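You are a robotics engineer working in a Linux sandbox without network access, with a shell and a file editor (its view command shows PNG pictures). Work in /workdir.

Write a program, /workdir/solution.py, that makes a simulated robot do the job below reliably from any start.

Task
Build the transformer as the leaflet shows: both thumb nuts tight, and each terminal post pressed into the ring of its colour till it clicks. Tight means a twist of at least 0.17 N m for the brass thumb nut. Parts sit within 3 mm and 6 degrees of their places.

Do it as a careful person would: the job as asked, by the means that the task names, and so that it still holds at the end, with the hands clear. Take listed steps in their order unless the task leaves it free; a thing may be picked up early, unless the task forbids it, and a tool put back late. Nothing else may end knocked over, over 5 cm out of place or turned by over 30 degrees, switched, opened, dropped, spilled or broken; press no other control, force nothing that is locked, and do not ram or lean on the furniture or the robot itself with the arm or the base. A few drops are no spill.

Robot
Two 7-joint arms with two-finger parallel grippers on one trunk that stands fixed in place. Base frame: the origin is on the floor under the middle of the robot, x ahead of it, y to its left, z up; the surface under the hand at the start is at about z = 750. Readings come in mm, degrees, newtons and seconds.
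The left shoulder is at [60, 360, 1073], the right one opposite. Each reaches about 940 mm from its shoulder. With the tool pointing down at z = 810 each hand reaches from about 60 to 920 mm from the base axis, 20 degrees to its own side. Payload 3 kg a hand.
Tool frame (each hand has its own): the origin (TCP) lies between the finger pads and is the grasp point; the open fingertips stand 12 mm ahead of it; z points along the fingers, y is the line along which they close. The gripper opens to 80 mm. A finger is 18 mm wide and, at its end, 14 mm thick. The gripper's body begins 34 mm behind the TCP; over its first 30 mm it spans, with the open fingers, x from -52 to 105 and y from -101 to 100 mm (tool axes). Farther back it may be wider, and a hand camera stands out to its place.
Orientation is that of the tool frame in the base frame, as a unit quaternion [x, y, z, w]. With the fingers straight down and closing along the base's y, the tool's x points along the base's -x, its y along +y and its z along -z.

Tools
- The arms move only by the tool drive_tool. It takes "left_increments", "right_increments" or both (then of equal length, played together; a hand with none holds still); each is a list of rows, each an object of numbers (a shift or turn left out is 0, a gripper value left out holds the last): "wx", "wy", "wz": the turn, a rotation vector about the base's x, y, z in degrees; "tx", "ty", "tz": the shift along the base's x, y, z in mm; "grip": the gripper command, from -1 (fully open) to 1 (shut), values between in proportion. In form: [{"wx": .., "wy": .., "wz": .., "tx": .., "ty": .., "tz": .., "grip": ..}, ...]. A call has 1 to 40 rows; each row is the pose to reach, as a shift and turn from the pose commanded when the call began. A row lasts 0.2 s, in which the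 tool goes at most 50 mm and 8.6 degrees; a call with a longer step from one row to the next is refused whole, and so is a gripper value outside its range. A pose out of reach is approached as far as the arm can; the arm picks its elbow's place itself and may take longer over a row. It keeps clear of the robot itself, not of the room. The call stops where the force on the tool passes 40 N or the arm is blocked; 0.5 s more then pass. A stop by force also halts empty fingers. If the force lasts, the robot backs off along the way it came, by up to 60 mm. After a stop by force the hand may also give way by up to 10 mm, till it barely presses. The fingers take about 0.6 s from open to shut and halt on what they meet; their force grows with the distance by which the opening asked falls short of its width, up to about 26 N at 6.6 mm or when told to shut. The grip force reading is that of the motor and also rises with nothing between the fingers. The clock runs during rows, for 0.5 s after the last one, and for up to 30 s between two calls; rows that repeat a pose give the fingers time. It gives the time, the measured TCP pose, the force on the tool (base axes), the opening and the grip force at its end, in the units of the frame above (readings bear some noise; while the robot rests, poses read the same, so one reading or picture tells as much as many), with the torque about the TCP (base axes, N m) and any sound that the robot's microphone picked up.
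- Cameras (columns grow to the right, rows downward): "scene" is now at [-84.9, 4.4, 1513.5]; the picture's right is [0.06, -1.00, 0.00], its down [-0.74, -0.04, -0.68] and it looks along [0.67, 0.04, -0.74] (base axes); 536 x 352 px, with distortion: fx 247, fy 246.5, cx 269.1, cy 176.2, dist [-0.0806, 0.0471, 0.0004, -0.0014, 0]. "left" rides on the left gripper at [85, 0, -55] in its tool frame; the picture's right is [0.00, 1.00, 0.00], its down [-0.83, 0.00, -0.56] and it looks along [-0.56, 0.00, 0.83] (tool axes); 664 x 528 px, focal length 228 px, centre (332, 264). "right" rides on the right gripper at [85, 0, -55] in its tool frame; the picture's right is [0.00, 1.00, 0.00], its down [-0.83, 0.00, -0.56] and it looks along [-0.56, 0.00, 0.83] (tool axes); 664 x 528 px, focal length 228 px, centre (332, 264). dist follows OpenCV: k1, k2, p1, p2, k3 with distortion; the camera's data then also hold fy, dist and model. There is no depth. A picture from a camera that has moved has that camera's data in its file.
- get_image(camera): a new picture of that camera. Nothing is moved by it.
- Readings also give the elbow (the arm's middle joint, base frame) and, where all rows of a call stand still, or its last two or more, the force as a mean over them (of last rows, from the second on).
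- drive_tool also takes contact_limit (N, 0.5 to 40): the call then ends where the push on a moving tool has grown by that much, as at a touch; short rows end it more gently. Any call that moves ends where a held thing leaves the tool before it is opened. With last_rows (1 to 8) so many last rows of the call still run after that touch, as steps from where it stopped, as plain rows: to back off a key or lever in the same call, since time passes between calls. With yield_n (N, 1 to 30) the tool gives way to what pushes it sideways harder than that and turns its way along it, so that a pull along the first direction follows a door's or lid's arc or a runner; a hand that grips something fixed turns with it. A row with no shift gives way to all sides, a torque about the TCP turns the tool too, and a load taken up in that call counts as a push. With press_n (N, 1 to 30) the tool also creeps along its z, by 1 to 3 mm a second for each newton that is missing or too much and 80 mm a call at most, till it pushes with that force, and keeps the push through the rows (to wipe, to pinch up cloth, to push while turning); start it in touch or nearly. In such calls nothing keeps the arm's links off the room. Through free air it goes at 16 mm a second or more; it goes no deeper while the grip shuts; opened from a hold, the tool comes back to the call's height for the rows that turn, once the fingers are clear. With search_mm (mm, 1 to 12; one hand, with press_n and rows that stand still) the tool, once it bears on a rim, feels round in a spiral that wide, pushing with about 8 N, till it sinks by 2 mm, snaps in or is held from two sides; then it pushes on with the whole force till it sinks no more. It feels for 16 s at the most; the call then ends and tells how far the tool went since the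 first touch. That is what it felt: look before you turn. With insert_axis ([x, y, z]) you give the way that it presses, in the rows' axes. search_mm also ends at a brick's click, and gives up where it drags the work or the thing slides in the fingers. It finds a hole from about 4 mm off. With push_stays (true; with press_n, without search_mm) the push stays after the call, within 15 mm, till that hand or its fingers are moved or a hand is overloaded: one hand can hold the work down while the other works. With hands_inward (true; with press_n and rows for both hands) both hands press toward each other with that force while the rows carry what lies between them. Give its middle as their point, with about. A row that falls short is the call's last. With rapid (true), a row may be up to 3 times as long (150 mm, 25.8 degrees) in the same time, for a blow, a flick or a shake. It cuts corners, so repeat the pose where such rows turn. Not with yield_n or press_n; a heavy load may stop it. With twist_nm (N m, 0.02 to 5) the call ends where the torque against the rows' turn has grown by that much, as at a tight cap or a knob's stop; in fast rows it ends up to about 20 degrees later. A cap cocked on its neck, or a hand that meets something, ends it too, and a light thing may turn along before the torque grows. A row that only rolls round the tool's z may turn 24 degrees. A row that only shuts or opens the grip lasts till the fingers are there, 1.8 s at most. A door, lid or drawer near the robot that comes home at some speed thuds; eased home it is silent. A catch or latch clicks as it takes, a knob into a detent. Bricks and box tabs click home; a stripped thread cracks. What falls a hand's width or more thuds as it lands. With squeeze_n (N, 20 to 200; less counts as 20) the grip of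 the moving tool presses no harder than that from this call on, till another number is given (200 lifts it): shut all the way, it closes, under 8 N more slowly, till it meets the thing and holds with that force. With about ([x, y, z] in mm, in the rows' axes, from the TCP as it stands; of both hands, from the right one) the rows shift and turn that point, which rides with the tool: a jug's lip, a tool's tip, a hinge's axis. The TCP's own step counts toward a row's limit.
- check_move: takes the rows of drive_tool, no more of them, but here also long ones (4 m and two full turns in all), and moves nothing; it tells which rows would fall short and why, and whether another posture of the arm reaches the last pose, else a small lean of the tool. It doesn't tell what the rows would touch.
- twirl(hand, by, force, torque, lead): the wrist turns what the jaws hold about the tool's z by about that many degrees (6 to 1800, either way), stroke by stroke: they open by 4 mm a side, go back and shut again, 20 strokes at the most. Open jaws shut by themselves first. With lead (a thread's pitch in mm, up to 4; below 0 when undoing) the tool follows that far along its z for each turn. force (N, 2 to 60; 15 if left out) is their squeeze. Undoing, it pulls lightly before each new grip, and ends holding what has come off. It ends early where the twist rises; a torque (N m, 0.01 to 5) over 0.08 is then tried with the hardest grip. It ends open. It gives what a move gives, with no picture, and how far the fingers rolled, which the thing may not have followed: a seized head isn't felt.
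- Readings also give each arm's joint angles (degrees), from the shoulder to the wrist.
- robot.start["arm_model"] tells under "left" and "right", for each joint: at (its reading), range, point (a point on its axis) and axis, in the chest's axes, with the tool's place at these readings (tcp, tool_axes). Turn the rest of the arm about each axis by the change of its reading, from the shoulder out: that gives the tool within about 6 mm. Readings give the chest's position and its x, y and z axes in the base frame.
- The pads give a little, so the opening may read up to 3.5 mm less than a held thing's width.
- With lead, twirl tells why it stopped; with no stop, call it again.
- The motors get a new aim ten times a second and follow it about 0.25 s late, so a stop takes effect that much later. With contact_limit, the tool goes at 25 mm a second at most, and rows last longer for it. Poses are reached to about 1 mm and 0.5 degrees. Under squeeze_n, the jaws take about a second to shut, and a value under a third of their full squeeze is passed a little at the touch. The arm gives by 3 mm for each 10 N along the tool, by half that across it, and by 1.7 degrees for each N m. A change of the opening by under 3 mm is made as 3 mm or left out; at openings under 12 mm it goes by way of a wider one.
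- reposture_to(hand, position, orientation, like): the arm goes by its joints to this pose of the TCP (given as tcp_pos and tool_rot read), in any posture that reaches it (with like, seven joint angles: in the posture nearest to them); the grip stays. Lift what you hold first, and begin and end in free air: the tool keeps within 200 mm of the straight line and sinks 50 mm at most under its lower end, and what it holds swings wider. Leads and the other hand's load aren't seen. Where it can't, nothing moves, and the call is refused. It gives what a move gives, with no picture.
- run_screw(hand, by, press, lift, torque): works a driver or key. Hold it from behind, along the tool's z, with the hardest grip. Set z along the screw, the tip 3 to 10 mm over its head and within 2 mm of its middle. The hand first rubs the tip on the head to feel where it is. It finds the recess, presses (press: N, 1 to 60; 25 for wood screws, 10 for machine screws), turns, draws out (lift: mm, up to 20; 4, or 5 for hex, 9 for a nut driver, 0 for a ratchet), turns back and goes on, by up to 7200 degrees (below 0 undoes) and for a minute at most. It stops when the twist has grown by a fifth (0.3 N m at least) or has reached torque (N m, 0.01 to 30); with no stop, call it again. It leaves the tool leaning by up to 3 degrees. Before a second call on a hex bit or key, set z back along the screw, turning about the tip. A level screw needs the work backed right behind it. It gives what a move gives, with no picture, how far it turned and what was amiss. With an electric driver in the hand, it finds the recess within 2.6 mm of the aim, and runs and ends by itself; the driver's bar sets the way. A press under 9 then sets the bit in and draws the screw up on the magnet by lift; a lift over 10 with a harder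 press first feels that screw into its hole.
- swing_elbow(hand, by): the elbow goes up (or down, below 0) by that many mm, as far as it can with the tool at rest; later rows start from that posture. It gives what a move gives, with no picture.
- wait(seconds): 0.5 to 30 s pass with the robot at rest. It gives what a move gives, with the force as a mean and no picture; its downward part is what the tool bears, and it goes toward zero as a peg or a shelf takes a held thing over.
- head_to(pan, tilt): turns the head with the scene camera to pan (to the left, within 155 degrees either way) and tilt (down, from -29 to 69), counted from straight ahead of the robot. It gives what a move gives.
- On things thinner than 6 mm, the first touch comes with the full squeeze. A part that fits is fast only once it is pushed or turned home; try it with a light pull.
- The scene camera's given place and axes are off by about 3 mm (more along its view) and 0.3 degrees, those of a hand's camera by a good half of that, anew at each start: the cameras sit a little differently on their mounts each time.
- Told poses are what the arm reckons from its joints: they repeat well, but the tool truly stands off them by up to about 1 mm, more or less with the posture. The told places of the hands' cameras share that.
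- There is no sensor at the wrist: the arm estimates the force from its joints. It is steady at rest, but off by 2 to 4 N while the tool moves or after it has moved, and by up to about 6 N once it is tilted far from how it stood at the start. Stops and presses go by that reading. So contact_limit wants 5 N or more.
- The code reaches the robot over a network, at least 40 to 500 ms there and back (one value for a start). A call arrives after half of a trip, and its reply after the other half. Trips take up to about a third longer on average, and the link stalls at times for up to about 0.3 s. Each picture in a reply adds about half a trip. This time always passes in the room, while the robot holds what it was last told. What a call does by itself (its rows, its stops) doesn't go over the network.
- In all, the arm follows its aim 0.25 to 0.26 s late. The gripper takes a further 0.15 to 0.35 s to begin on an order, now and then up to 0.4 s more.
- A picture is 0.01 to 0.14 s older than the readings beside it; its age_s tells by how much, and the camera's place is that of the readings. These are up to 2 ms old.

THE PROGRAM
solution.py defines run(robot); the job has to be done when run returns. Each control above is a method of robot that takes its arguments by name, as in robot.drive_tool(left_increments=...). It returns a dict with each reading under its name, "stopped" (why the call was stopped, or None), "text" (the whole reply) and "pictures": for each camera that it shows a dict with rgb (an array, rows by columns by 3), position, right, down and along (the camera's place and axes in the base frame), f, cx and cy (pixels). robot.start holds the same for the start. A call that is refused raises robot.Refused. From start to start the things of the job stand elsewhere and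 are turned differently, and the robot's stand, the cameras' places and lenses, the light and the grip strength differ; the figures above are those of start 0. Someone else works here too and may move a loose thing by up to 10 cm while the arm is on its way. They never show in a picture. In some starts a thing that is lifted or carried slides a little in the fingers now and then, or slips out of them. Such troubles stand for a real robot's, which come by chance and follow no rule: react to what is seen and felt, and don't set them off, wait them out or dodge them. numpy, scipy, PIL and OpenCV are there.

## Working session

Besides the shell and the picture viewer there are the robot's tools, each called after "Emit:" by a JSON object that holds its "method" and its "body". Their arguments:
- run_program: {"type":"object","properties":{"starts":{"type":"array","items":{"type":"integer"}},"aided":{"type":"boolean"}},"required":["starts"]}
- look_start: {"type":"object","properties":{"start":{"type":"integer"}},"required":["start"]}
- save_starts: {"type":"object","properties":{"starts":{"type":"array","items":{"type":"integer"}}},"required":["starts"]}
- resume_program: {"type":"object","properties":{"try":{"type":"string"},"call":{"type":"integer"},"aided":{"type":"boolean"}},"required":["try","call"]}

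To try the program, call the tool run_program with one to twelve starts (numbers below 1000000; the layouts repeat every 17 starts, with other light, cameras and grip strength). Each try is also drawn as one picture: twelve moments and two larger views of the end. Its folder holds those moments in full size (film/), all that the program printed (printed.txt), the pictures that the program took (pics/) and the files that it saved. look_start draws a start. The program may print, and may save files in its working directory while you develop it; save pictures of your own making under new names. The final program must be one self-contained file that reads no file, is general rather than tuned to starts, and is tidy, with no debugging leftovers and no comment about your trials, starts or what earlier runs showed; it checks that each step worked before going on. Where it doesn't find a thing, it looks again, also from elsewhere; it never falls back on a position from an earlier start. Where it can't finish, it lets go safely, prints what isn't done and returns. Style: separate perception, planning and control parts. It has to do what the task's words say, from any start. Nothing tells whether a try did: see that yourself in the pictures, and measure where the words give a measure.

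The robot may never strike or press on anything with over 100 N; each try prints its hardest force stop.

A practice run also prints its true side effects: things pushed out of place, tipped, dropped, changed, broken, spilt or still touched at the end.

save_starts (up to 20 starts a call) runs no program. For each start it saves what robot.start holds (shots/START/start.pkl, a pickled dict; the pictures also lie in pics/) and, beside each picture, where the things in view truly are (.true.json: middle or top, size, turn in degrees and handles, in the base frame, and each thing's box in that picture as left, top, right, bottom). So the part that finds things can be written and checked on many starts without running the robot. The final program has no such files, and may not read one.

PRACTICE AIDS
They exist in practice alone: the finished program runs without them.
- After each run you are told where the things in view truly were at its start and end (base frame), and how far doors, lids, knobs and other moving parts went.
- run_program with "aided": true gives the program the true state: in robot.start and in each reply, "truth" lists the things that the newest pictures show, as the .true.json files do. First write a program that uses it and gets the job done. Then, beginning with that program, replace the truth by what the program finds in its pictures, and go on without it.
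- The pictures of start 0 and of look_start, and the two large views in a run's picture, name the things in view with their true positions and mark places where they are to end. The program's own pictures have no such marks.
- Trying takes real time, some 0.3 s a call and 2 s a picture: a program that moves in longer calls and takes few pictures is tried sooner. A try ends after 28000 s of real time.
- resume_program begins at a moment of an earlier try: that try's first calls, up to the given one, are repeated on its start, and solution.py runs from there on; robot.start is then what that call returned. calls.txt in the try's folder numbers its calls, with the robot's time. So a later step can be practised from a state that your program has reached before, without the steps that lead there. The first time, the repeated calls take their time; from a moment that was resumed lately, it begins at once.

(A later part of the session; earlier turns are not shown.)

Emit:
{"method": "run_program", "body": {"starts": [3,4,10,1], "aided": true}}

```text
start 3: the program ran to its end; ended at 1612 s after 673 calls; force stops 0; side effects: none; picture: runs/025_start3/film.png
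truly, at the start (base frame, mm): transformer core middle [744.0, -94.0, 820.0], turned -88.0 degrees; green spacer middle [574.0, 54.0, 755.0], turned -169.0 degrees; green spacer middle [678.0, 274.0, 755.0], turned 94.0 degrees; bare copper coil middle [818.0, 317.0, 762.0], turned 106.0 degrees; bare copper coil middle [742.0, 84.0, 762.0], turned -135.0 degrees; green spacer middle [492.0, 68.0, 755.0], turned -173.0 degrees; green spacer middle [882.0, 111.0, 755.0], turned -177.0 degrees; taped coil middle [890.0, 202.0, 760.0], turned -67.0 degrees; taped coil middle [726.0, 180.0, 760.0], turned 138.0 degrees; core yoke middle [867.0, -68.0, 758.0], turned -107.0 degrees; porcelain sleeve middle [658.0, -325.0, 757.0], turned 94.0 degrees; porcelain sleeve middle [628.0, -69.0, 757.0], turned 0.0 degrees; terminal board middle [864.0, -338.0, 766.0], turned -87.0 degrees; brass thumb nut middle [864.0, -198.0, 757.0], turned 24.0 degrees; brass thumb nut middle [665.0, -424.0, 757.0], turned 36.0 degrees; green terminal post middle [541.0, -149.0, 757.0], turned 168.0 degrees
truly, at the end (base frame, mm): transformer core middle [744.0, -94.0, 820.0], turned -88.0 degrees; green spacer middle [743.0, -58.0, 783.0], turned 92.0 degrees; green spacer middle [743.0, -58.0, 817.0], turned -178.0 degrees; bare copper coil middle [746.0, -129.0, 800.0], turned -88.0 degrees; bare copper coil middle [742.0, -59.0, 800.0], turned -88.0 degrees; green spacer middle [746.0, -129.0, 783.0], turned 92.0 degrees; green spacer middle [746.0, -128.0, 817.0], turned -88.0 degrees; taped coil middle [746.0, -128.0, 832.0], turned 2.0 degrees; taped coil middle [743.0, -59.0, 832.0], turned -178.0 degrees; core yoke middle [745.0, -93.0, 853.0], turned -88.0 degrees; porcelain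 sleeve middle [748.0, -170.0, 868.0], turned 155.0 degrees; terminal board middle [745.0, -93.0, 879.0], turned -88.0 degrees; brass thumb nut middle [747.0, -170.0, 890.0], turned 173.0 degrees; brass thumb nut middle [741.0, -18.0, 890.0], turned -119.0 degrees; green terminal post middle [746.0, -115.0, 888.0], turned -91.0 degrees; black terminal post middle [743.0, -49.0, 888.0], turned 94.0 degrees
The transformer is built: both nuts are tight and all five posts have clicked home.

start 4: the program ran to its end; ended at 1385 s after 607 calls; force stops 0; side effects: none; picture: runs/025_start4/film.png
truly, at the start (base frame, mm): transformer core middle [748.0, 20.0, 820.0], turned -90.0 degrees; green spacer middle [708.0, 179.0, 755.0], turned 31.0 degrees; green spacer middle [648.0, 333.0, 755.0], turned -24.0 degrees; bare copper coil middle [708.0, 255.0, 762.0], turned 1.0 degrees; bare copper coil middle [720.0, 420.0, 762.0], turned -165.0 degrees; green spacer middle [526.0, 217.0, 755.0], turned 58.0 degrees; green spacer middle [767.0, 341.0, 755.0], turned 71.0 degrees; taped coil middle [555.0, 335.0, 760.0], turned -91.0 degrees; taped coil middle [872.0, 251.0, 760.0], turned 145.0 degrees; core yoke middle [873.0, 45.0, 758.0], turned -74.0 degrees; porcelain sleeve middle [941.0, -348.0, 757.0], turned 164.0 degrees; porcelain sleeve middle [522.0, 68.0, 757.0], turned 53.0 degrees; terminal board middle [828.0, -183.0, 766.0], turned -94.0 degrees; brass thumb nut middle [655.0, -41.0, 757.0], turned 92.0 degrees; brass thumb nut middle [773.0, -386.0, 757.0], turned -136.0 degrees; green terminal post middle [634.0, 89.0, 757.0], turned 48.0 degrees
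truly, at the end (base frame, mm): transformer core middle [747.0, 20.0, 820.0], turned -90.0 degrees; green spacer middle [748.0, 56.0, 817.0], turned 0.0 degrees; green spacer middle [747.0, -14.0, 817.0], turned 0.0 degrees; bare copper coil middle [748.0, 55.0, 800.0], turned -1.0 degrees; bare copper coil middle [747.0, -15.0, 800.0], turned -90.0 degrees; green spacer middle [747.0, -14.0, 783.0], turned 179.0 degrees; green spacer middle [748.0, 56.0, 783.0], turned 89.0 degrees; taped coil middle [748.0, 56.0, 832.0], turned -90.0 degrees; taped coil middle [747.0, -14.0, 832.0], turned 90.0 degrees; core yoke middle [748.0, 21.0, 853.0], turned -90.0 degrees; porcelain sleeve middle [747.0, -56.0, 868.0], turned -2.0 degrees; terminal board middle [748.0, 21.0, 879.0], turned -90.0 degrees; brass thumb nut middle [748.0, 96.0, 890.0], turned -17.0 degrees; brass thumb nut middle [747.0, -56.0, 890.0], turned -5.0 degrees; green terminal post middle [748.0, -1.0, 888.0], turned -88.0 degrees; black terminal post middle [748.0, 65.0, 888.0], turned -119.0 degrees
The transformer is built: both nuts are tight and all five posts have clicked home.

start 10: the program ran to its end; ended at 1056 s after 579 calls; force stops 0; side effects: none; picture: runs/025_start10/film.png
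truly, at the start (base frame, mm): transformer core middle [703.0, 6.0, 820.0], turned -86.0 degrees; green spacer middle [503.0, 73.0, 755.0], turned 56.0 degrees; green spacer middle [559.0, 191.0, 755.0], turned 107.0 degrees; bare copper coil middle [684.0, 360.0, 762.0], turned -129.0 degrees; bare copper coil middle [894.0, 278.0, 762.0], turned 27.0 degrees; green spacer middle [665.0, 146.0, 755.0], turned -180.0 degrees; green spacer middle [436.0, 198.0, 755.0], turned 155.0 degrees; taped coil middle [647.0, 238.0, 760.0], turned -141.0 degrees; taped coil middle [786.0, 182.0, 760.0], turned -144.0 degrees; core yoke middle [828.0, 4.0, 758.0], turned -99.0 degrees; porcelain sleeve middle [586.0, 5.0, 757.0], turned -91.0 degrees; porcelain sleeve middle [571.0, -133.0, 757.0], turned 61.0 degrees; terminal board middle [806.0, -281.0, 766.0], turned -98.0 degrees; brass thumb nut middle [549.0, -54.0, 757.0], turned -168.0 degrees; brass thumb nut middle [777.0, -451.0, 757.0], turned 28.0 degrees; green terminal post middle [502.0, -11.0, 757.0], turned -19.0 degrees
truly, at the end (base frame, mm): transformer core middle [703.0, 6.0, 820.0], turned -86.0 degrees; green spacer middle [705.0, -28.0, 783.0], turned 3.0 degrees; green spacer middle [701.0, 42.0, 783.0], turned -176.0 degrees; bare copper coil middle [700.0, 42.0, 800.0], turned -86.0 degrees; bare copper coil middle [705.0, -29.0, 800.0], turned -177.0 degrees; green spacer middle [700.0, 41.0, 817.0], turned -177.0 degrees; green spacer middle [705.0, -29.0, 817.0], turned -86.0 degrees; taped coil middle [705.0, -29.0, 832.0], turned -87.0 degrees; taped coil middle [701.0, 41.0, 832.0], turned 94.0 degrees; core yoke middle [704.0, 7.0, 890.0], turned -86.0 degrees; porcelain sleeve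 middle [586.0, 5.0, 757.0], turned -91.0 degrees; porcelain sleeve middle [571.0, -133.0, 757.0], turned 61.0 degrees; terminal board middle [806.0, -281.0, 766.0], turned -98.0 degrees; brass thumb nut middle [549.0, -54.0, 757.0], turned -168.0 degrees; brass thumb nut middle [777.0, -451.0, 757.0], turned 28.0 degrees; green terminal post middle [502.0, -11.0, 757.0], turned -19.0 degrees
Stopped: the yoke does not go home; it stands 39 mm high. Not done: press home the yoke; put on the left sleeve at 111 mm; put on the right sleeve at 111 mm; put on the board; put on the left nut at 133 mm; put on the right nut at 133 mm; turn down the right nut at 133 mm; tighten the left nut at 133 mm; tighten the right nut at 133 mm; put the posts into their rings

start 1: the program ran to its end; ended at 1703 s after 829 calls; force stops 1, the hardest at 40 N; side effects: none; picture: runs/025_start1/film.png
truly, at the start (base frame, mm): transformer core middle [748.0, 70.0, 820.0], turned -90.0 degrees; green spacer middle [673.0, 417.0, 755.0], turned -36.0 degrees; green spacer middle [549.0, 48.0, 755.0], turned 120.0 degrees; bare copper coil middle [586.0, 259.0, 762.0], turned -7.0 degrees; bare copper coil middle [818.0, 443.0, 762.0], turned -159.0 degrees; green spacer middle [734.0, 286.0, 755.0], turned -163.0 degrees; green spacer middle [839.0, 304.0, 755.0], turned -150.0 degrees; taped coil middle [625.0, 140.0, 760.0], turned 7.0 degrees; taped coil middle [648.0, 333.0, 760.0], turned 174.0 degrees; core yoke middle [851.0, 122.0, 758.0], turned 107.0 degrees; porcelain sleeve middle [631.0, -143.0, 757.0], turned 164.0 degrees; porcelain sleeve middle [851.0, -38.0, 757.0], turned -67.0 degrees; terminal board middle [814.0, -189.0, 766.0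], turned -88.0 degrees; brass thumb nut middle [651.0, -234.0, 757.0], turned -20.0 degrees; brass thumb nut middle [687.0, -94.0, 757.0], turned -38.0 degrees; green terminal post middle [922.0, -173.0, 757.0], turned -91.0 degrees
truly, at the end (base frame, mm): transformer core middle [747.0, 70.0, 820.0], turned -90.0 degrees; green spacer middle [747.0, 105.0, 817.0], turned 0.0 degrees; green spacer middle [747.0, 36.0, 783.0], turned 180.0 degrees; bare copper coil middle [747.0, 36.0, 800.0], turned 90.0 degrees; bare copper coil middle [747.0, 106.0, 800.0], turned 90.0 degrees; green spacer middle [747.0, 106.0, 783.0], turned 90.0 degrees; green spacer middle [747.0, 36.0, 817.0], turned -90.0 degrees; taped coil middle [747.0, 106.0, 832.0], turned -90.0 degrees; taped coil middle [747.0, 36.0, 832.0], turned -90.0 degrees; core yoke middle [748.0, 70.0, 853.0], turned 90.0 degrees; porcelain sleeve middle [748.0, -5.0, 868.0], turned 6.0 degrees; terminal board middle [747.0, 71.0, 879.0], turned -90.0 degrees; brass thumb nut middle [747.0, 146.0, 890.0], turned 70.0 degrees; brass thumb nut middle [747.0, -6.0, 890.0], turned -163.0 degrees; green terminal post middle [747.0, 49.0, 888.0], turned -99.0 degrees; black terminal post middle [747.0, 115.0, 888.0], turned 135.0 degrees
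The transformer is built: both nuts are tight and all five posts have clicked home.
```

```bash
cd /workdir; for s in 3 4 1; do echo "=== $s"; grep -E "^(TROUBLE|Traceback| review.*OFF| perched|DRAG|TAKE.*TOUCH)|check |reposture|passed its" runs/025_start$s/log.txt | cut -c1-220 | uniq -c;  grep resists runs/025_start$s/log.txt | cut -c10 | tr -d '\n'; echo; done; awk '/ADVANCE after.*yoke/,0' runs/025_start10/log.txt | grep -v image | cut -c1-200 | head -75
```

```text
=== 3
      1 TROUBLE the copper coil is not where it was
      1  review missing [] OFF[('green terminal post', [572.0, -80.0, 758.0], 90)]
      1 TAKE right yoke [866.  -66.3 750. ] 72.2 TOUCH -79
      1 DRAG to [ 849.7 -183.6  750. ] 80.2
      1 TROUBLE the nut is not where it was
      1  review missing [] OFF[('green terminal post', [572.0, -80.0, 758.0], 90)]
FFTTFTT
=== 4
      1 TROUBLE the jaws read 0 mm on the copper coil
      1 DRAG to [792.1 174.1 750. ] 106.6
TTTT
=== 1
      1 DRAG to [801.9 198.9 750. ] 107.1
      1 TROUBLE the right arm was stopped: stopped in row 5 (right hand): the held thing left the tool; the commanded pose is now the measured one
      1  review missing [] OFF[('terminal board', [790.0, -182.0, 761.0], 19)]
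      1 TROUBLE the board is not where it was
      3  review missing ['board'] OFF[('terminal board', [790.0, -182.0, 761.0], 19)]
      1 TROUBLE the board is not where it was
      3  review missing ['board'] OFF[('terminal board', [790.0, -182.0, 761.0], 19)]
      1  perched board q0.68 [ 788.2 -181.8  760. ] -89.9
      1 DRAG to [ 820.  -218.5  760. ] -113.9
      1   #366 t568 r 1r  [ 789.6 -261.6  771. ] F [0.3 1.7 0.3] op 0.0 STOP stopped in row 1 (right hand): the force on the tool passed its limit at 40 N (the readings are from after the stop)
      1 TROUBLE the jaws read 0 mm on the board
      1  review missing ['rack'] OFF[('terminal board', [784.0, -175.0, 754.0], 0)]
      1  perched rack q0.66 [ 711.2 -190.1  754. ] 96.0
      1 DRAG to [ 801.9 -118.5  750. ] -92.8
      1 TROUBLE the right hand met something 10 mm early
      1 TROUBLE the right hand met something 11 mm early
      1 TROUBLE the nut is not where it was
      1  review missing [] OFF[('brass thumb nut', [687.0, -94.0, 757.0], 0)]
      1 TROUBLE the left arm was stopped: stopped in row 5 (left hand): the held thing left the tool; the commanded pose is now the measured one
      1  review missing [] OFF[('brass thumb nut', [687.0, -94.0, 757.0], 0)]
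      1 TROUBLE the nut is not where it was
      1  review missing [] OFF[('brass thumb nut', [687.0, -94.0, 757.0], 0)]
      1 TROUBLE the nut is not where it was
      1  review missing [] OFF[('brass thumb nut', [687.0, -94.0, 757.0], 0)]
      1 TROUBLE the nut is not where it was
      1  review missing [] OFF[('brass thumb nut', [687.0, -95.0, 757.0], 2)]
      1 TROUBLE the nut is not where it was
      1  review missing [] OFF[('brass thumb nut', [687.0, -95.0, 757.0], 2)]
      1 TROUBLE the nut is not where it was
      1  review missing [] OFF[('brass thumb nut', [687.0, -95.0, 757.0], 2)]
TTTT
ADVANCE after #205 the yoke
  #207 t347 r 27r  [ 469.3 -520.3 1070.4] F [-0.4  0.4 -0.2] op 58.8 
TAKE left yoke [827.6   3.8 750. ] 80.8 TOUCH 79
  #209 t352 l 19r  [839.2  83.  839.4] F [-0.9  0.9  0.7] op 0.0 
 follow yoke 117 True q0.85 [829.2   4.2 750. ] 80.8 rest0 TRUE[-1.2 -0.2  0. ] tilt0
  #211 t354 l 2r  [841.2  84.2 815.1] F [-0.3  0.9  1.6] op 0.0 
  #212 t356 l 6r {'contact_limit': 14.0} [841.   83.9 785.2] F [-0.8  1.5  0.1] op 0.0 
 settled err [ 0.2 -0.1  0.4] off [0. 0. 0.]
DRAG to [799.3 144.  750. ] 98.9
  #213 t357 l 2r {'contact_limit': 14.0} [841.2  83.7 781.3] F [0.3 1.3 2.7] op 0.0 
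  #214 t358 l 2r {'press_n': 10} [841.2  83.8 781.2] F [-2.7  1.5  9.8] op 0.0 
  #215 t362 l 21r {'press_n': 10} [788.8 221.9 781.2] F [ 1.7 -1.   9.9] op 0.0 
  #216 t363 l 1r  [788.8 221.9 781.2] F [ 0.9 -0.7 10.7] op 0.0 
  #217 t365 l 4r  [787.3 224.1 829.8] F [-0.9  2.   0.6] op 0.0 
 follow yoke 147 True q0.84 [800.8 136.4 750. ] 96.5 rest0 TRUE[-0.8 -1.4  0. ] tilt0
ADVANCE after #218 the yoke
TAKE left yoke [800.8 136.4 750. ] 96.5 yaw0 l0.0 s0.0 r0.0 a0 g7 
  #220 t371 l 23r  [648.5 167.1 796.2] F [-0.4  1.8  0.1] op 36.0 
  #221 t373 l 6r  [800.9 137.5 820.4] F [-1.2  1.1  0.7] op 36.0 
 follow yoke 117 True q0.81 [800.6 135.7 750. ] 96.8 rest0 TRUE[-0.6 -0.7  0. ] tilt0
  #223 t374 l 2r  [801.2 136.1 795.5] F [-2.3  1.   0.4] op 36.0 
  #224 t376 l 6r {'contact_limit': 14.0} [801.1 135.8 765.3] F [-0.6  0.9  2.2] op 36.0 
 settled err [0.5 0.1 1.3] off [0. 0. 0.]
  #225 t378 l 1r  [801.  135.6 765.3] F [-1.   0.8  0.9] op 21.9 
OVER x0 yaw180
  #227 t381 l 12r  [702.8   5.7 932.7] F [-0.5  0.5 -3.6] op 21.9 
 hold q0.78 [-0.2 -0.1 15.2] d[-0.2 -0.1 -0.1] [-0.   0.   0.3] TRUE[0.1 0.6 0.7] tilt0
 core False q0.44 [702.8   6.  750. ] -86.5
TROUBLE the core is not where it was
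CLEAR [702.8   6.  753.2]
  #229 t382 l 1r  [703.1   5.4 933.9] F [-0.3  0.7 -4.2] op 21.9 
  #230 t384 l 5r  [703.1   6.1 980.2] F [-0.8  0.9 -4.3] op 21.9 
DOWN [615. 225. 750.] -150.0
  #232 t389 l 19r  [615.4 224.6 795.6] F [-1.8  0.8 -2.5] op 21.9 
  #233 t391 l 6r {'contact_limit': 14.0} [615.2 225.4 765.6] F [-1.2  1.2 -3.3] op 21.9 
  #234 t392 l 1r  [615.4 225.4 765.7] F [-2.1  1.2  1.2] op 35.9 
  #235 t394 l 4r  [615.1 224.8 820.7] F [-0.6  0.8  0.3] op 35.9 
 follow yoke 147 True q0.75 [614.9 225.4 750. ] -149.8 rest0 TRUE[ 0.1 -0.4  0. ] tilt0
  #238 t395 l 2r  [614.8 225.  846.2] F [-1.8  1.3 -0.8] op 35.9 
  #239 t397 l 7r  [662.7   5.7 961.1] F [-2.1  0.6  1. ] op 79.6 
 review missing [] 
  #242 t404 l 29r  [ 470.   520.1 1071.5] F [-1.   1.2  0.8] op 79.6 
  #244 t410 r 26r  [662.3 -63.9 959.9] F [-0.7 -1.   0.9] op 79.8 
 core True q0.70 [702.5   6.3 750. ] -86.7
 core True q0.70 [702.4   6.3 750. ] -86.7
 core True q0.75 [702.4   6.4 750. ] -86.7
 core True q0.76 [702.4   6.5 750. ] -86.7
 core True q0.45 [604.7 252.6 750. ] -145.9
 core True q0.52 [598.8 253.4 750. ] -145.7
ADVANCE after #245 the yoke
  #247 t418 r 27r  [ 469.7 -520.  1070.4] F [-0.3 -1.2  0.7] op 79.8 
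TAKE left yoke [614.9 225.4 750. ] -149.8 yaw0 l0.0 s0.0 r0.0 a0 g7 
  #249 t423 l 21r  [615.  225.7 818.6] F [-0.7  0.5  0.3] op 35.9 
 follow yoke 117 True q0.76 [614.9 225.4 750. ] -149.8 rest0 TRUE[ 0.1 -0.4  0. ] tilt0
  #251 t425 l 2r  [615.2 225.  793.6] F [-0.5  0.2 -0.4] op 35.9 
  #252 t427 l 6r {'contact_limit': 14.0} [615.6 225.3 763.3] F [-2.6  0.5  1.3] op 35.9 
 settled err [ 0.7 -0.1 -0.7] off [0. 0. 0.]
  #253 t428 l 1r  [615.5 224.9 763.6] F [-1.4 -0.2  1. ] op 21.9 
OVER x0 yaw180
  #255 t432 l 19r  [702.4   6.1 928.5] F [-2.   0.8 -4. ] op 21.9 
 hold q0.76 [ 0.5 -0.  13.9] d[-0.  -0.   0.6] [0.  0.  0.1] TRUE[-0.4 -0.5  1.5] tilt0
 core False q0.00 [702.4   6.5 750. ] -86.7
TROUBLE the core is not where it was
CLEAR [702.4   6.5 753.2]
  #257 t434 l 1r  [702.3   6.2 928. ] F [-1.2  0.6 -3.6] op 21.9 
  #258 t435 l 6r  [702.6   6.4 980.1] F [-0.1  1.2 -4.8] op 21.9 
DOWN [615. 225. 750.] -150.0
  #260 t440 l 20r  [614.6 225.5 794.3] F [-0.6  1.  -3.6] op 21.9 
  #261 t442 l 6r {'contact_limit': 14.0} [615.3 225.  764.2] F [-1.9  1.5 -4.4] op 21.9 
  #262 t443 l 1r  [615.5 225.1 764.4] F [-0.7  1.5 -0.5] op 35.9 
  #263 t444 l 4r  [615.  225.3 819.3] F [-0.9  1.5 -0.4] op 35.9 
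 follow yoke 147 True q0.77 [615.2 225.3 750. ] -149.6 rest0 TRUE[ 0.8 -0.3  0. ] tilt0
  #266 t446 l 2r  [615.  225.4 844.9] F [-1.1  1.1  0. ] op 35.9 
  #267 t448 l 7r  [662.6   6.5 959.2] F [-0.3  0.7 -0.1] op 80.0 
 review missing [] 
```

```bash
cd /workdir && awk '/ADVANCE after.*yoke/,0' runs/025_start10/log.txt | grep -v image | cut -c1-250 | sed -n 84,150p; python3 cp.py 025_start10 228 256
```

```text
 follow yoke 117 True q0.79 [613.3 223.8 750. ] -149.7 rest0 TRUE[2.7 1.2 0. ] tilt0
  #275 t455 l 2r  [613.5 223.9 793.7] F [-0.5  0.  -0.4] op 35.9 
  #276 t457 l 6r {'contact_limit': 14.0} [613.7 223.5 763.8] F [-1.5  0.3  0.1] op 35.9 
 settled err [ 0.4 -0.3 -0.2] off [0. 0. 0.]
  #277 t458 l 1r  [613.8 223.6 763.8] F [-1.5  0.4  0.1] op 21.9 
OVER x0 yaw180
  #279 t463 l 19r  [702.9   6.1 928.8] F [-1.   1.  -3.5] op 21.9 
 hold q0.81 [ 0.4 -0.1 13.4] d[ 0.3 -0.1 -0.4] [ 0.  -0.   0.2] TRUE[ 0.1 -2.5  0.7] tilt0
 core False q0.00 [703.1   6.1 750. ] -86.2
TROUBLE the core is not where it was
CLEAR [703.1   6.1 753.2]
  #281 t464 l 1r  [702.9   6.2 927.7] F [-1.7  0.1 -4.8] op 21.9 
  #282 t466 l 6r  [703.2   6.2 980.5] F [-0.5  1.3 -5.3] op 21.9 
DOWN [615. 225. 750.] -150.0
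  #284 t471 l 19r  [615.3 225.1 793.9] F [-1.   1.1 -4.4] op 21.9 
  #285 t472 l 6r {'contact_limit': 14.0} [615.3 225.4 764.2] F [-1.1  0.5 -2.4] op 21.9 
  #286 t474 l 1r  [615.4 225.2 764.3] F [-0.9  0.8  0.8] op 35.9 
  #287 t475 l 4r  [615.1 224.7 819. ] F [-0.7  0.6  0.6] op 35.9 
 follow yoke 147 True q0.83 [617.5 226.3 750. ] -149.7 rest0 TRUE[-0.5 -0.3  0. ] tilt0
  #290 t477 l 2r  [614.7 224.9 845.4] F [-0.4  0.2 -0.3] op 35.9 
  #291 t479 l 7r  [662.8   6.2 959.7] F [-1.6  0.1  0. ] op 80.0 
 review missing [] 
  #294 t481 l 5r  [662.9  96.2 959.8] F [0.2 1.5 0.7] op 80.0 
 core True q0.73 [701.9   6.5 750. ] -86.0
 core True q0.70 [701.8   6.5 750. ] -85.9
 core True q0.65 [701.7   6.7 750. ] -85.9
 core True q0.65 [701.7   6.7 750. ] -86.0
ADVANCE after #295 the yoke
TAKE left yoke [617.5 226.3 750. ] -149.7 yaw0 l0.0 s0.0 r0.0 a0 g7 
  #297 t485 l 8r  [618.3 226.5 818.9] F [-1.   0.5 -0.4] op 36.3 
 follow yoke 117 True q0.82 [617.4 226.5 750. ] -149.7 rest0 TRUE[-0.4 -0.5  0. ] tilt0
  #299 t487 l 2r  [617.6 226.2 793.8] F [-1.   0.6 -0.1] op 36.3 
  #300 t488 l 6r {'contact_limit': 14.0} [617.4 226.2 763.3] F [-0.2  1.4 -0.1] op 36.3 
 settled err [-0.  -0.3 -0.7] off [0. 0. 0.]
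  #301 t490 l 1r  [617.5 226.1 763.4] F [0.2 1.6 0. ] op 21.9 
OVER x0 yaw180
  #303 t494 l 19r  [701.5   6.8 928.8] F [-0.6  1.6 -5.2] op 21.9 
 hold q0.80 [-0.3 -0.  13.1] d[-0.1 -0.  -0.2] [0.  0.  0.2] TRUE[-0.4  0.5  0.6] tilt0
 core False q0.19 [701.8   6.5 750. ] -85.9
TROUBLE the core is not where it was
CLEAR [701.8   6.5 753.2]
  #305 t496 l 1r  [701.7   7.2 928.6] F [-1.1  1.6 -5. ] op 21.9 
  #306 t497 l 6r  [701.9   6.9 979.7] F [-0.8  1.6 -4.1] op 21.9 
DOWN [615. 225. 750.] -150.0
  #308 t502 l 20r  [614.9 225.2 794. ] F [-1.5  0.2 -3.7] op 21.9 
  #309 t504 l 6r {'contact_limit': 14.0} [615.  225.2 764.4] F [-2.3  0.2 -4.6] op 21.9 
  #310 t505 l 1r  [615.1 225.2 764.4] F [-1.2  0.5 -0.2] op 35.9 
  #311 t507 l 4r  [615.2 224.9 819.4] F [-0.6  0.  -0.1] op 35.9 
 follow yoke 147 True q0.80 [614.5 225.3 750. ] -149.2 rest0 TRUE[ 0.5 -0.3  0. ] tilt0
  #314 t508 l 2r  [614.8 225.1 845.2] F [-0.1 -0.4 -1. ] op 35.9 
  #315 t510 l 7r  [661.2   6.7 959.4] F [-0.7  0.8  0. ] op 80.0 
 review missing [] 
  #318 t517 l 29r  [ 469.7  520.4 1069.3] F [-1.3 -0.4  0.8] op 80.0 
  #320 t523 r 26r  [662.  -63.4 959.7] F [-0.4 -1.4 -0.7] op 79.8 
 core True q0.83 [702.5   6.5 750. ] -86.8
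 core True q0.83 [702.5   6.5 750. ] -86.8
 core True q0.84 [702.5   6.5 750. ] -86.8
 core True q0.75 [702.5   6.4 750. ] -86.7
ADVANCE after #321 the yoke
  #323 t530 r 27r  [ 470.  -519.7 1069.8] F [ 0.5 -1.6 -0.2] op 79.8 
TAKE left yoke [614.5 225.3 750. ] -149.2 yaw0 l0.0 s0.0 r0.0 a0 g7 
  #325 t536 l 21r  [614.6 225.2 818.6] F [-1.7  0.3  0.2] op 35.9 
 follow yoke 117 True q0.84 [614.6 224.9 750. ] -149.3 rest0 TRUE[0.4 0.1 0. ] tilt0
  #327 t537 l 2r  [614.6 225.4 793.8] F [-1.4  1.   0.1] op 35.9 
  #328 t539 l 6r {'contact_limit': 14.0} [614.6 224.8 763.4] F [-1.3  0.8  0.5] op 35.9 
 settled err [ 0.  -0.1 -0.6] off [0. 0. 0.]
  #329 t540 l 1r  [614.7 224.7 763.5] F [-1.3  0.5  0.5] op 21.9 
```

View /workdir/v.png

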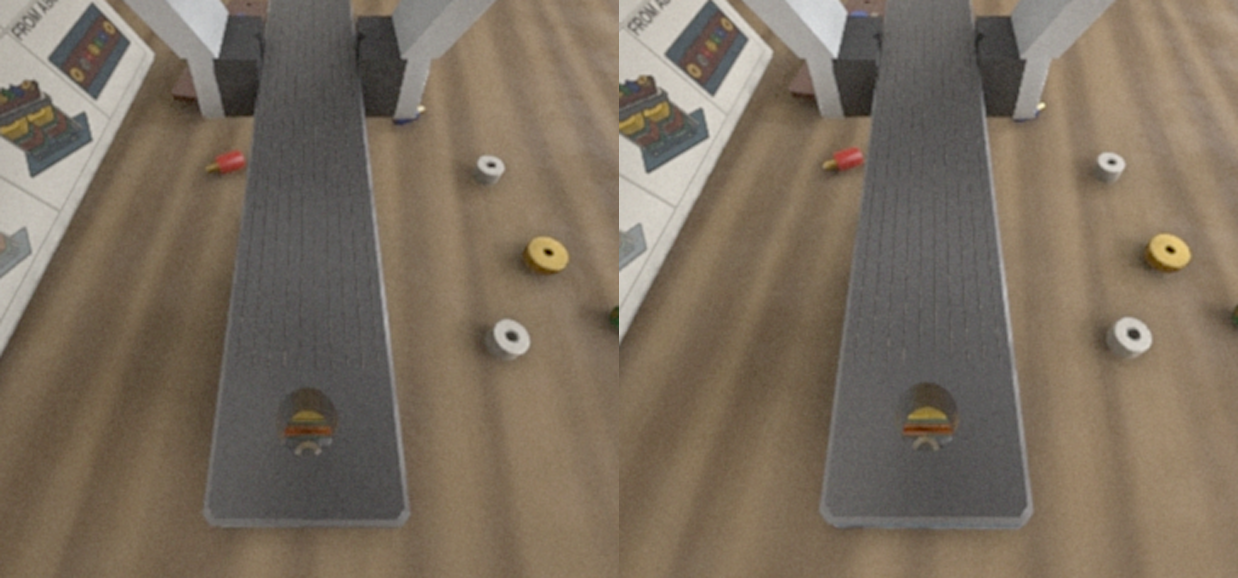

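```bash
cd /workdir && awk '/ADVANCE after.*yoke/,0' runs/025_start10/log.txt | grep -v image | cut -c1-330 | grep -n -A32 "^OVER" | tail -34; tail -22 runs/025_start10/log.txt | cut -c1-250
```

```text
210-  #377 t601 l 1r  [616.1 224.9 763.7] F [-1.8  0.8 -0.6] op 21.9 
211:OVER x0 yaw180
212-  #379 t606 l 20r  [702.6   6.4 928.9] F [ 0.1  1.6 -5.5] op 21.9 
213- hold q0.78 [-0.3 -0.1 13.1] d[-0.1 -0.1 -0.6] [ 0.  -0.   0.3] TRUE[-0.7  0.4  0.5] tilt0
214- core True q0.83 [703.6   6.2 750. ] -86.4
215-  #381 t608 l 1r  [703.8   6.5 919.6] F [-1.2  0.7 -3. ] op 21.9 
216-  #382 t609 l 3r {'contact_limit': 14.0} [704.1   6.8 907. ] F [ 0.   1.  -3.9] op 21.9 
217-  #383 t610 l 1r  [703.8   7.  914.2] F [-1.1  1.5 -4.2] op 21.9 
218-  #384 t610 l 2r {'contact_limit': 14.0} [703.9   5.9 907.8] F [-1.9  0.7 -4.3] op 21.9 
219-  #385 t611 l 1r  [704.2   6.6 914.4] F [-1.1  1.3 -4.2] op 21.9 
220-  #386 t612 l 2r {'contact_limit': 14.0} [703.    6.9 908. ] F [-0.7  1.5 -4.2] op 21.9 
221-  #387 t613 l 1r  [703.9   5.8 914.8] F [ 0.3  0.6 -4.1] op 21.9 
222-  #388 t614 l 2r {'contact_limit': 14.0} [703.9   6.1 908.6] F [-1.2  0.5 -4.6] op 21.9 
223- settled err [ 0.2 -0.4  0.5] off [ 0.1 -0.2  1.1]
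224-  #389 t617 l 10r {'contact_limit': 14.0} [704.4   7.1 896.4] F [-3.3  3.   2.5] op 21.8 
225- height 133.3 (seat 95.0 entry 141.0)
226- height 133.3 (seat 95.0 entry 141.0)
227-  #390 t618 l 8r {'contact_limit': 14.0} [704.3   7.1 896.2] F [-1.4  1.1 -1.6] op 21.9 STOP stopped in row 3 (left hand): the force on the tool changed by as much as was asked
228-  #391 t619 l 8r {'contact_limit': 14.0} [704.3   7.1 896.2] F [-2.2  1.7 -1.7] op 21.9 STOP stopped in row 3 (left hand): the force on the tool changed by as much as was asked
229- height 133.1 (seat 95.0 entry 141.0)
230-  #392 t620 l 8r {'contact_limit': 14.0} [704.3   7.1 896.2] F [-1.8  1.6 -2.3] op 21.9 STOP stopped in row 3 (left hand): the force on the tool changed by as much as was asked
231-  #393 t622 l 8r {'contact_limit': 14.0} [704.3   7.1 896.2] F [-1.6  1.3 -3.1] op 21.9 STOP stopped in row 3 (left hand): the force on the tool changed by as much as was asked
232- height 133.1 (seat 95.0 entry 141.0)
233-  #394 t623 l 1r  [704.    5.9 896.2] F [-1.4  0.6  0.5] op 30.9 
234-  #395 t624 l 4r  [703.6   6.7 951.3] F [-1.6  1.7 -0.3] op 30.9 
235-  #397 t631 l 28r  [ 469.8  519.7 1072.9] F [-0.7  0.5  0.8] op 30.9 
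236-PRESS
237-  #399 t638 r 29r  [703.    5.9 953.8] F [-0.9  0.   1. ] op 0.0 
238- core True q0.75 [702.6   6.  750. ] -86.4
239-  #401 t641 r 7r {'contact_limit': 14.0} [702.4   5.6 923.9] F [ 1.9 -0.1  1.4] op 0.0 
240- settled err [-0.2 -0.4 -0.1] off [0. 0. 0.]
241-  #402 t643 r 28r {'contact_limit': 14.0} [702.5   5.9 912.5] F [-0.4 -0.3  1.3] op 0.0 STOP stopped in row 11 (right hand): the force on the tool changed by as much as was asked
242-  #403 t645 r 23r {'contact_limit': 14.0} [702.6   5.9 912.5] F [-0.1 -0.1  1.3] op 0.0 STOP stopped in row 5 (right hand): the force on the tool changed by as much as was asked
243-  #404 t648 r 10r {'press_n': 10} [702.7   6.  912.4] F [-2.1 -1.4  8.5] op 0.0 
 review missing [] OFF[('core yoke', [704.0, 7.0, 890.0], 7)]
  #561 t1014 l 29r  [ 469.3  519.1 1070.2] F [-0.6  0.  -0.3] op 80.0 
PRESS
  #563 t1022 r 29r  [703.4   6.8 954.1] F [ 0.3 -0.7  1.4] op 0.0 
  #564 image right
 core True q0.81 [702.8   6.4 750. ] -86.4
  #565 t1024 r 7r {'contact_limit': 14.0} [703.3   6.6 924.6] F [-0.4  0.3  0.9] op 0.0 
 settled err [0.5 0.2 0.6] off [0. 0. 0.]
  #566 t1027 r 28r {'contact_limit': 14.0} [703.3   6.3 912.3] F [ 0.1 -0.7  1.8] op 0.0 STOP stopped in row 12 (right hand): the force on the tool changed by as much as was asked
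  #567 t1028 r 23r {'contact_limit': 14.0} [703.2   6.3 912.3] F [ 1.1 -1.3  2.1] op 0.0 STOP stopped in row 6 (right hand): the force on the tool changed by as much as was asked
  #568 t1031 r 10r {'press_n': 10} [703.2   6.3 912.3] F [-1.8 -3.   9.8] op 0.0 
  #569 t1033 r 7r  [703.    6.6 997.3] F [ 0.3 -0.7  0.4] op 0.0 
TROUBLE the yoke does not go home; it stands 39 mm high
CLEAR [703.    6.6 997.3]
  #570 t1034 r 1r  [703.1   6.6 997.7] F [ 0.4 -0.6  0.5] op 0.0 
  #571 t1035 r 1r  [703.1   6.6 997.6] F [ 0.3 -0.7  0.5] op 64.2 
  #572 t1036 r 1r  [703.1   6.6 997.6] F [ 0.3 -0.7  0.5] op 64.2 
  #574 t1043 r 30r  [ 469.7 -520.4 1070.9] F [0.  0.5 0.8] op 64.2 
  #576 t1050 l 29r  [661.8   5.8 959.6] F [-0.6  1.  -0.5] op 80.0 
  #577 image left
 review missing [] OFF[('core yoke', [704.0, 7.0, 890.0], 7)]
  #579 t1056 l 29r  [ 468.5  519.3 1069.8] F [-0.3  0.  -0.9] op 80.0 
```

```bash
cd /workdir && awk '/ADVANCE after.*board/,/TIGHTEN/' runs/025_start1/log.txt > /tmp/a.txt; grep -v -E "^  #[0-9]+ (t[0-9]+ [lr] [0-9]+r +(\{'contact_limit': 14.0\} )?\[[^]]*\] F \[[^]]*\] op [0-9.]+ $)" /tmp/a.txt | cut -c1-170 | awk '/image/{printf "%s ",$1; next}{print}' | head -150
```

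```text
ADVANCE after #267 the board
TAKE right board [ 814.3 -188.3  762. ] -88.6 yaw180 l-15 s0 r0 a0 g7 
#270  follow board 121 True q0.77 [ 813.8 -188.6  762. ] -88.5 rest0 TRUE[ 0.2 -0.4  0. ] tilt0
 settled err [ 0.4 -0.2  0.6] off [0. 0. 0.]
DOWN [590. 225. 750.] -150.0
  #275 t420 r 23r  [ 753.6 -179.7  810.5] F [ 1.9 -0.8  0.9] op 0.0 STOP stopped in row 5 (right hand): the held thing left the tool
TROUBLE the right arm was stopped: stopped in row 5 (right hand): the held thing left the tool; the commanded pose is now the measured one
CLEAR [ 753.6 -179.7  810.5]
#281  review missing [] OFF[('terminal board', [790.0, -182.0, 761.0], 19)]
ADVANCE after #281 the board
TAKE right board [ 785.9 -181.3  762. ] 90.2 yaw0 l-15 s0 r0 a-78 g7 
#284  follow board 121 False q0.66 [ 785.9 -181.3  762. ] 90.2 rest0 TRUE[ 4.1 -0.7 -5. ] tilt19
 follow board 220 False q0.66 [ 785.9 -181.3  762. ] 90.2 rest0 TRUE[ 4.1 -0.7 -5. ] tilt19
TROUBLE the board is not where it was
CLEAR [ 785.9 -181.3  766. ]
#290  review missing ['board'] OFF[('terminal board', [790.0, -182.0, 761.0], 19)]
#293  review missing ['board'] OFF[('terminal board', [790.0, -182.0, 761.0], 19)]
#296  review missing ['board'] OFF[('terminal board', [790.0, -182.0, 761.0], 19)]
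#300 #302 #304 #306 #309 #311 #313 #315 SURVEY board q0.59 missing []
ADVANCE after #316 the board
TAKE right board [ 786.7 -182.   762. ] 88.7 yaw0 l-15 s10 r0 a0 g7 
#319  follow board 121 True q0.60 [ 788.3 -181.2  762. ] -90.5 rest0 TRUE[ 1.7 -0.8 -5. ] tilt19
ADVANCE after #319 the board
TAKE right board [ 788.3 -181.2  762. ] -90.5 yaw180 l-15 s-10 r0 a0 g7 
#322  follow board 121 False q0.60 [ 788.3 -181.2  762. ] -90.5 rest0 TRUE[ 1.7 -0.8 -5. ] tilt19
 follow board 220 False q0.60 [ 788.3 -181.2  762. ] -90.5 rest0 TRUE[ 1.7 -0.8 -5. ] tilt19
TROUBLE the board is not where it was
CLEAR [ 788.3 -181.2  766. ]
#328  review missing ['board'] OFF[('terminal board', [790.0, -182.0, 761.0], 19)]
#331  review missing ['board'] OFF[('terminal board', [790.0, -182.0, 761.0], 19)]
#334  review missing ['board'] OFF[('terminal board', [790.0, -182.0, 761.0], 19)]
#338 #340 #342 #344 #347 #349 #351 #353 SURVEY board q0.60 missing ['board']
 perched board q0.68 [ 788.2 -181.8  760. ] -89.9
ADVANCE after #354 the board
TAKE right board [ 788.2 -181.8  760. ] -89.9 yaw0 l0 s-10 r0 a78 g7 
#357  follow board 121 True q0.56 [ 788.1 -183.5  760. ] -89.5 rest0 TRUE[ 1.9  1.5 -3. ] tilt19
 settled err [0.3 0.2 4.3] off [-0.2 -0.3 -9.5]
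DRAG to [ 820.  -218.5  760. ] -113.9
  #366 t568 r 1r  [ 789.6 -261.6  771. ] F [0.3 1.7 0.3] op 0.0 STOP stopped in row 1 (right hand): the force on the tool passed its limit at 40 N (the readings are from 
TROUBLE the jaws read 0 mm on the board
CLEAR [ 789.6 -261.6  771. ]
#372  review missing ['rack'] OFF[('terminal board', [784.0, -175.0, 754.0], 0)]
#375  review missing ['rack'] 
#378  review missing ['rack'] 
#382 #384 #386 #388 #391 #393 #395 #397 SURVEY rack q0.83 missing ['rack']
 perched rack q0.66 [ 711.2 -190.1  754. ] 96.0
ADVANCE after #398 the board
TAKE right board [ 783.5 -175.6  750. ] -92.8 yaw180 l-15 s0 r0 a-78 g7 
#401  follow board 121 True q0.86 [ 783.2 -175.3  750. ] -92.7 rest0 TRUE[0.8 0.3 0. ] tilt0
 settled err [ 0.4 -0.4  0.3] off [0. 0. 0.]
DRAG to [ 801.9 -118.5  750. ] -92.8
#408  follow board 151 True q0.80 [ 800.5 -119.2  750. ] -92.6 rest0 TRUE[0.5 0.2 0. ] tilt0
ADVANCE after #408 the board
TAKE right board [ 800.5 -119.2  750. ] -92.6 yaw180 l-15 s0 r0 a0 g7 
#412  follow board 121 True q0.80 [ 800.7 -119.3  750. ] -92.7 rest0 TRUE[0.3 0.3 0. ] tilt0
  #414 t642 r 6r {'contact_limit': 14.0} [ 800.8 -120.3  776. ] F [0.4 0.4 1.6] op 62.4 STOP stopped in row 6 (right hand): the force on the tool changed by as much as wa
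  #415 t644 r 3r {'contact_limit': 14.0} [ 800.8 -120.5  775.9] F [-0.5 -1.2  0.7] op 62.4 STOP stopped in row 3 (right hand): the force on the tool changed by as much as
TROUBLE the right hand met something 10 mm early
CLEAR [ 800.8 -120.5  775.9]
#421  review missing [] 
ADVANCE after #421 the board
TAKE right board [ 800.4 -119.   750. ] -92.8 yaw0 l0 s0 r0 a0 g7 
#424  follow board 121 True q0.78 [ 800.9 -118.6  750. ] -92.6 rest0 TRUE[ 0.1 -0.4  0. ] tilt0
  #426 t661 r 6r {'contact_limit': 14.0} [ 802.3 -118.   774.2] F [-0.8 -0.7  1.2] op 61.9 STOP stopped in row 6 (right hand): the force on the tool changed by as much as
  #427 t662 r 3r {'contact_limit': 14.0} [ 802.2 -117.8  774.1] F [0.3 0.3 1.9] op 61.9 STOP stopped in row 3 (right hand): the force on the tool changed by as much as wa
TROUBLE the right hand met something 11 mm early
CLEAR [ 802.2 -117.8  774.1]
#433  review missing [] 
ADVANCE after #433 the board
TAKE right board [ 800.7 -118.9  750. ] -92.7 yaw180 l-30 s0 r0 a0 g7 
#436  follow board 121 True q0.79 [ 800.8 -119.   750. ] -92.6 rest0 TRUE[ 0.2 -0.   0. ] tilt0
 settled err [ 0.3  0.3 -0.2] off [ 0.4 -0.5  0.6]
DOWN [590. 225. 750.] -75.0
#447  follow board 151 True q0.72 [589.3 225.6 750. ] -75.1 rest0 TRUE[0.7 0.4 0. ] tilt0
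ADVANCE after #447 the board
TAKE left board [589.3 225.6 750. ] -75.1 yaw180 l0.0 s0.0 r0.0 a0 g7 
#452  follow board 121 True q0.78 [589.6 225.5 750. ] -75.1 rest0 TRUE[0.4 0.5 0. ] tilt0
 settled err [-0.3 -0.3 -0.4] off [0. 0. 0.]
OVER x0 yaw0
#458  hold q0.70 [-0.3  0.  13.7] d[-0.6  0.   0.6] [0.  0.  0.1] TRUE[ 0.2 -0.6  1.7] tilt0
 core True q0.90 [746.9  70.7 750. ] -89.9
 settled err [ 0.   0.1 -0.7] off [0. 0. 0.]
 height 129.1 (seat 125.0 entry 141.0)
 height 129.1 (seat 125.0 entry 141.0)
 height 125.2 (seat 125.0 entry 141.0)
 height 125.2 (seat 125.0 entry 141.0)
ADVANCE after #464 the left nut at 133 mm
TAKE left nut [686.8 -94.8 750. ] 1.4 yaw210 l0.0 s0.0 r0.0 a0 g7 
#467  follow nut 43 False q0.80 [686.8 -94.8 750. ] 1.4 rest0 TRUE[0.2 0.8 0. ] tilt0
 follow nut 220 False q0.80 [686.8 -94.8 750. ] 1.4 rest0 TRUE[0.2 0.8 0. ] tilt0
TROUBLE the nut is not where it was
CLEAR [686.8 -94.8 759.1]
#475  review missing [] OFF[('brass thumb nut', [687.0, -94.0, 757.0], 0)]
ADVANCE after #475 the left nut at 133 mm
TAKE right nut [ 651.3 -233.2  750. ] -0.4 yaw165 l0 s0 r0 a0 g7 
#478  follow nut 43 True q0.86 [ 650.4 -233.2  750. ] -0.1 rest0 TRUE[ 0.6 -0.8  0. ] tilt0
 settled err [-0.2  0.2 -0.5] off [0. 0. 0.]
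DOWN [ 590. -150.  750.] 0.0
#487  follow nut 73 True q0.85 [ 590.6 -149.9  750. ] 0.5 rest0 TRUE[ 0.4 -0.1  0. ] tilt0
ADVANCE after #487 the left nut at 133 mm
TAKE left nut [ 590.6 -149.9  750. ] 0.5 yaw15 l0.0 s0.0 r0.0 a0 g7 
#492  follow nut 43 True q0.89 [ 592.3 -149.3  750. ] 0.7 rest0 TRUE[-1.3 -0.7  0. ] tilt0
 settled err [ 0.1  0.3 -0.4] off [0. 0. 0.]
OVER x-76.0 yaw225
  #497 t791 l 22r  [584.1 -78.  794.1] F [-1.1 -1.8  2.6] op 0.0 STOP stopped in row 5 (left hand): the held thing left the tool
TROUBLE the left arm was stopped: stopped in row 5 (left hand): the held thing left the tool; the commanded pose is now the measured one
CLEAR [584.1 -78.  794.1]
#505  review missing [] OFF[('brass thumb nut', [687.0, -94.0, 757.0], 0)]
ADVANCE after #505 the left nut at 133 mm
TAKE left nut [ 587.2 -136.1  750. ] 1.0 yaw15 l0.0 s0.0 r0.0 a0 g7 
#510  follow nut 43 True q0.89 [ 588.9 -135.6  750. ] 0.8 rest0 TRUE[-0.9 -1.4  0. ] tilt0
 settled err [ 0.5 -0.3  0.6] off [0. 0. 0.]
OVER x-76.0 yaw225
  #516 t829 l swing_elbow {'by': 200} [746.4 147.  932.2] F [ 0.5 -1.9 -0.2] op 23.5 
#517  hold q0.80 [-0.2 -0.1 14.7] d[ 0.1 -0.1 -0.9] [-0. -0. -0.] TRUE[ 1.8 -0.8  0.7] tilt0
 core True q0.91 [746.8  71.1 750. ] -90.0
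 settled err [-0.3 -0.  -0.3] off [0. 0. 0.]
 height 139.2 (seat 133.0 entry 141.0)
  #521 t896 l twirl {'by': 1800.0, 'force': 15, 'torque': 0.15, 'lead': 1.0} [747.7 146.2 901.6] F [-0.2 -0.6  2. ] op 37.9  fingers rolled: 1090.0 strokes: 7
  #522 t957 l twirl {'by': 782.0, 'force': 15, 'torque': 0.15, 'lead': 1.0} [747.4 146.4 899.5] F [ 0.5 -2.1  2.9] op 37.9  fingers rolled: 782.0 strokes: 6
ADVANCE after #524 the right nut at 133 mm
TAKE right nut [688.5 -92.8 750. ] 29.6 yaw90 l0 s0 r0 a0 g7 
#529  follow nut 43 True q0.63 [687.9 -95.7 750. ] 29.9 rest1 TRUE[-0.9  1.7  0. ] tilt0
ADVANCE after #529 the right nut at 133 mm
TAKE right nut [687.9 -95.7 750. ] 29.9 yaw300 l-50 s0.0 r0.0 a0.0 g7.0 
#534  follow nut 43 False q0.63 [687.9 -95.7 750. ] 29.9 rest1 TRUE[-0.9  1.7  0. ] tilt0
 follow nut 220 False q0.63 [687.9 -95.7 750. ] 29.9 rest1 TRUE[-0.9  1.7  0. ] tilt0
TROUBLE the nut is not where it was
CLEAR [687.9 -95.7 754.9]
#541  review missing [] OFF[('brass thumb nut', [687.0, -94.0, 757.0], 0)]
ADVANCE after #541 the right nut at 133 mm
TAKE right nut [684.6 -93.1 750. ] 54.6 yaw270 l-42 s0 r0 a0 g7 
#544  follow nut 43 False q0.65 [684.6 -93.1 750. ] 54.6 rest2 TRUE[ 4.1 -2.2 -5.2] tilt0
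 follow nut 220 False q0.65 [684.6 -93.1 750. ] 54.6 rest2 TRUE[ 4.1 -2.2 -5.2] tilt0
TROUBLE the nut is not where it was
CLEAR [684.6 -93.1 762.2]
#551  review missing [] OFF[('brass thumb nut', [687.0, -94.0, 757.0], 0)]
ADVANCE after #551 the right nut at 133 mm
TAKE right nut [686.5 -89.1 750. ] 8.9 yaw90 l0 s15 r0 a0 g7 
#554  follow nut 43 True q0.55 [686.9 -93.6 750. ] 8.5 rest1 TRUE[ 0.1 -0.4  0. ] tilt0
ADVANCE after #554 the right nut at 133 mm
TAKE right nut [686.9 -93.6 750. ] 8.5 yaw315 l28 s0.0 r0.0 a0.0 g7.0 
#559  follow nut 43 False q0.55 [686.9 -93.6 750. ] 8.5 rest1 TRUE[ 0.1 -0.4  0. ] tilt0
 follow nut 220 False q0.55 [686.9 -93.6 750. ] 8.5 rest1 TRUE[ 0.1 -0.4  0. ] tilt0
TROUBLE the nut is not where it was
CLEAR [686.9 -93.6 754.9]
#565  review missing [] OFF[('brass thumb nut', [687.0, -95.0, 757.0], 2)]
ADVANCE after #565 the right nut at 133 mm
TAKE right nut [688.3 -89.3 750. ] 2.5 yaw90 l-15 s28 r0 a0 g7 
#568  follow nut 43 False q0.61 [688.3 -89.3 750. ] 2.5 rest2 TRUE[-1.2 -7.8 -5.2] tilt2
```

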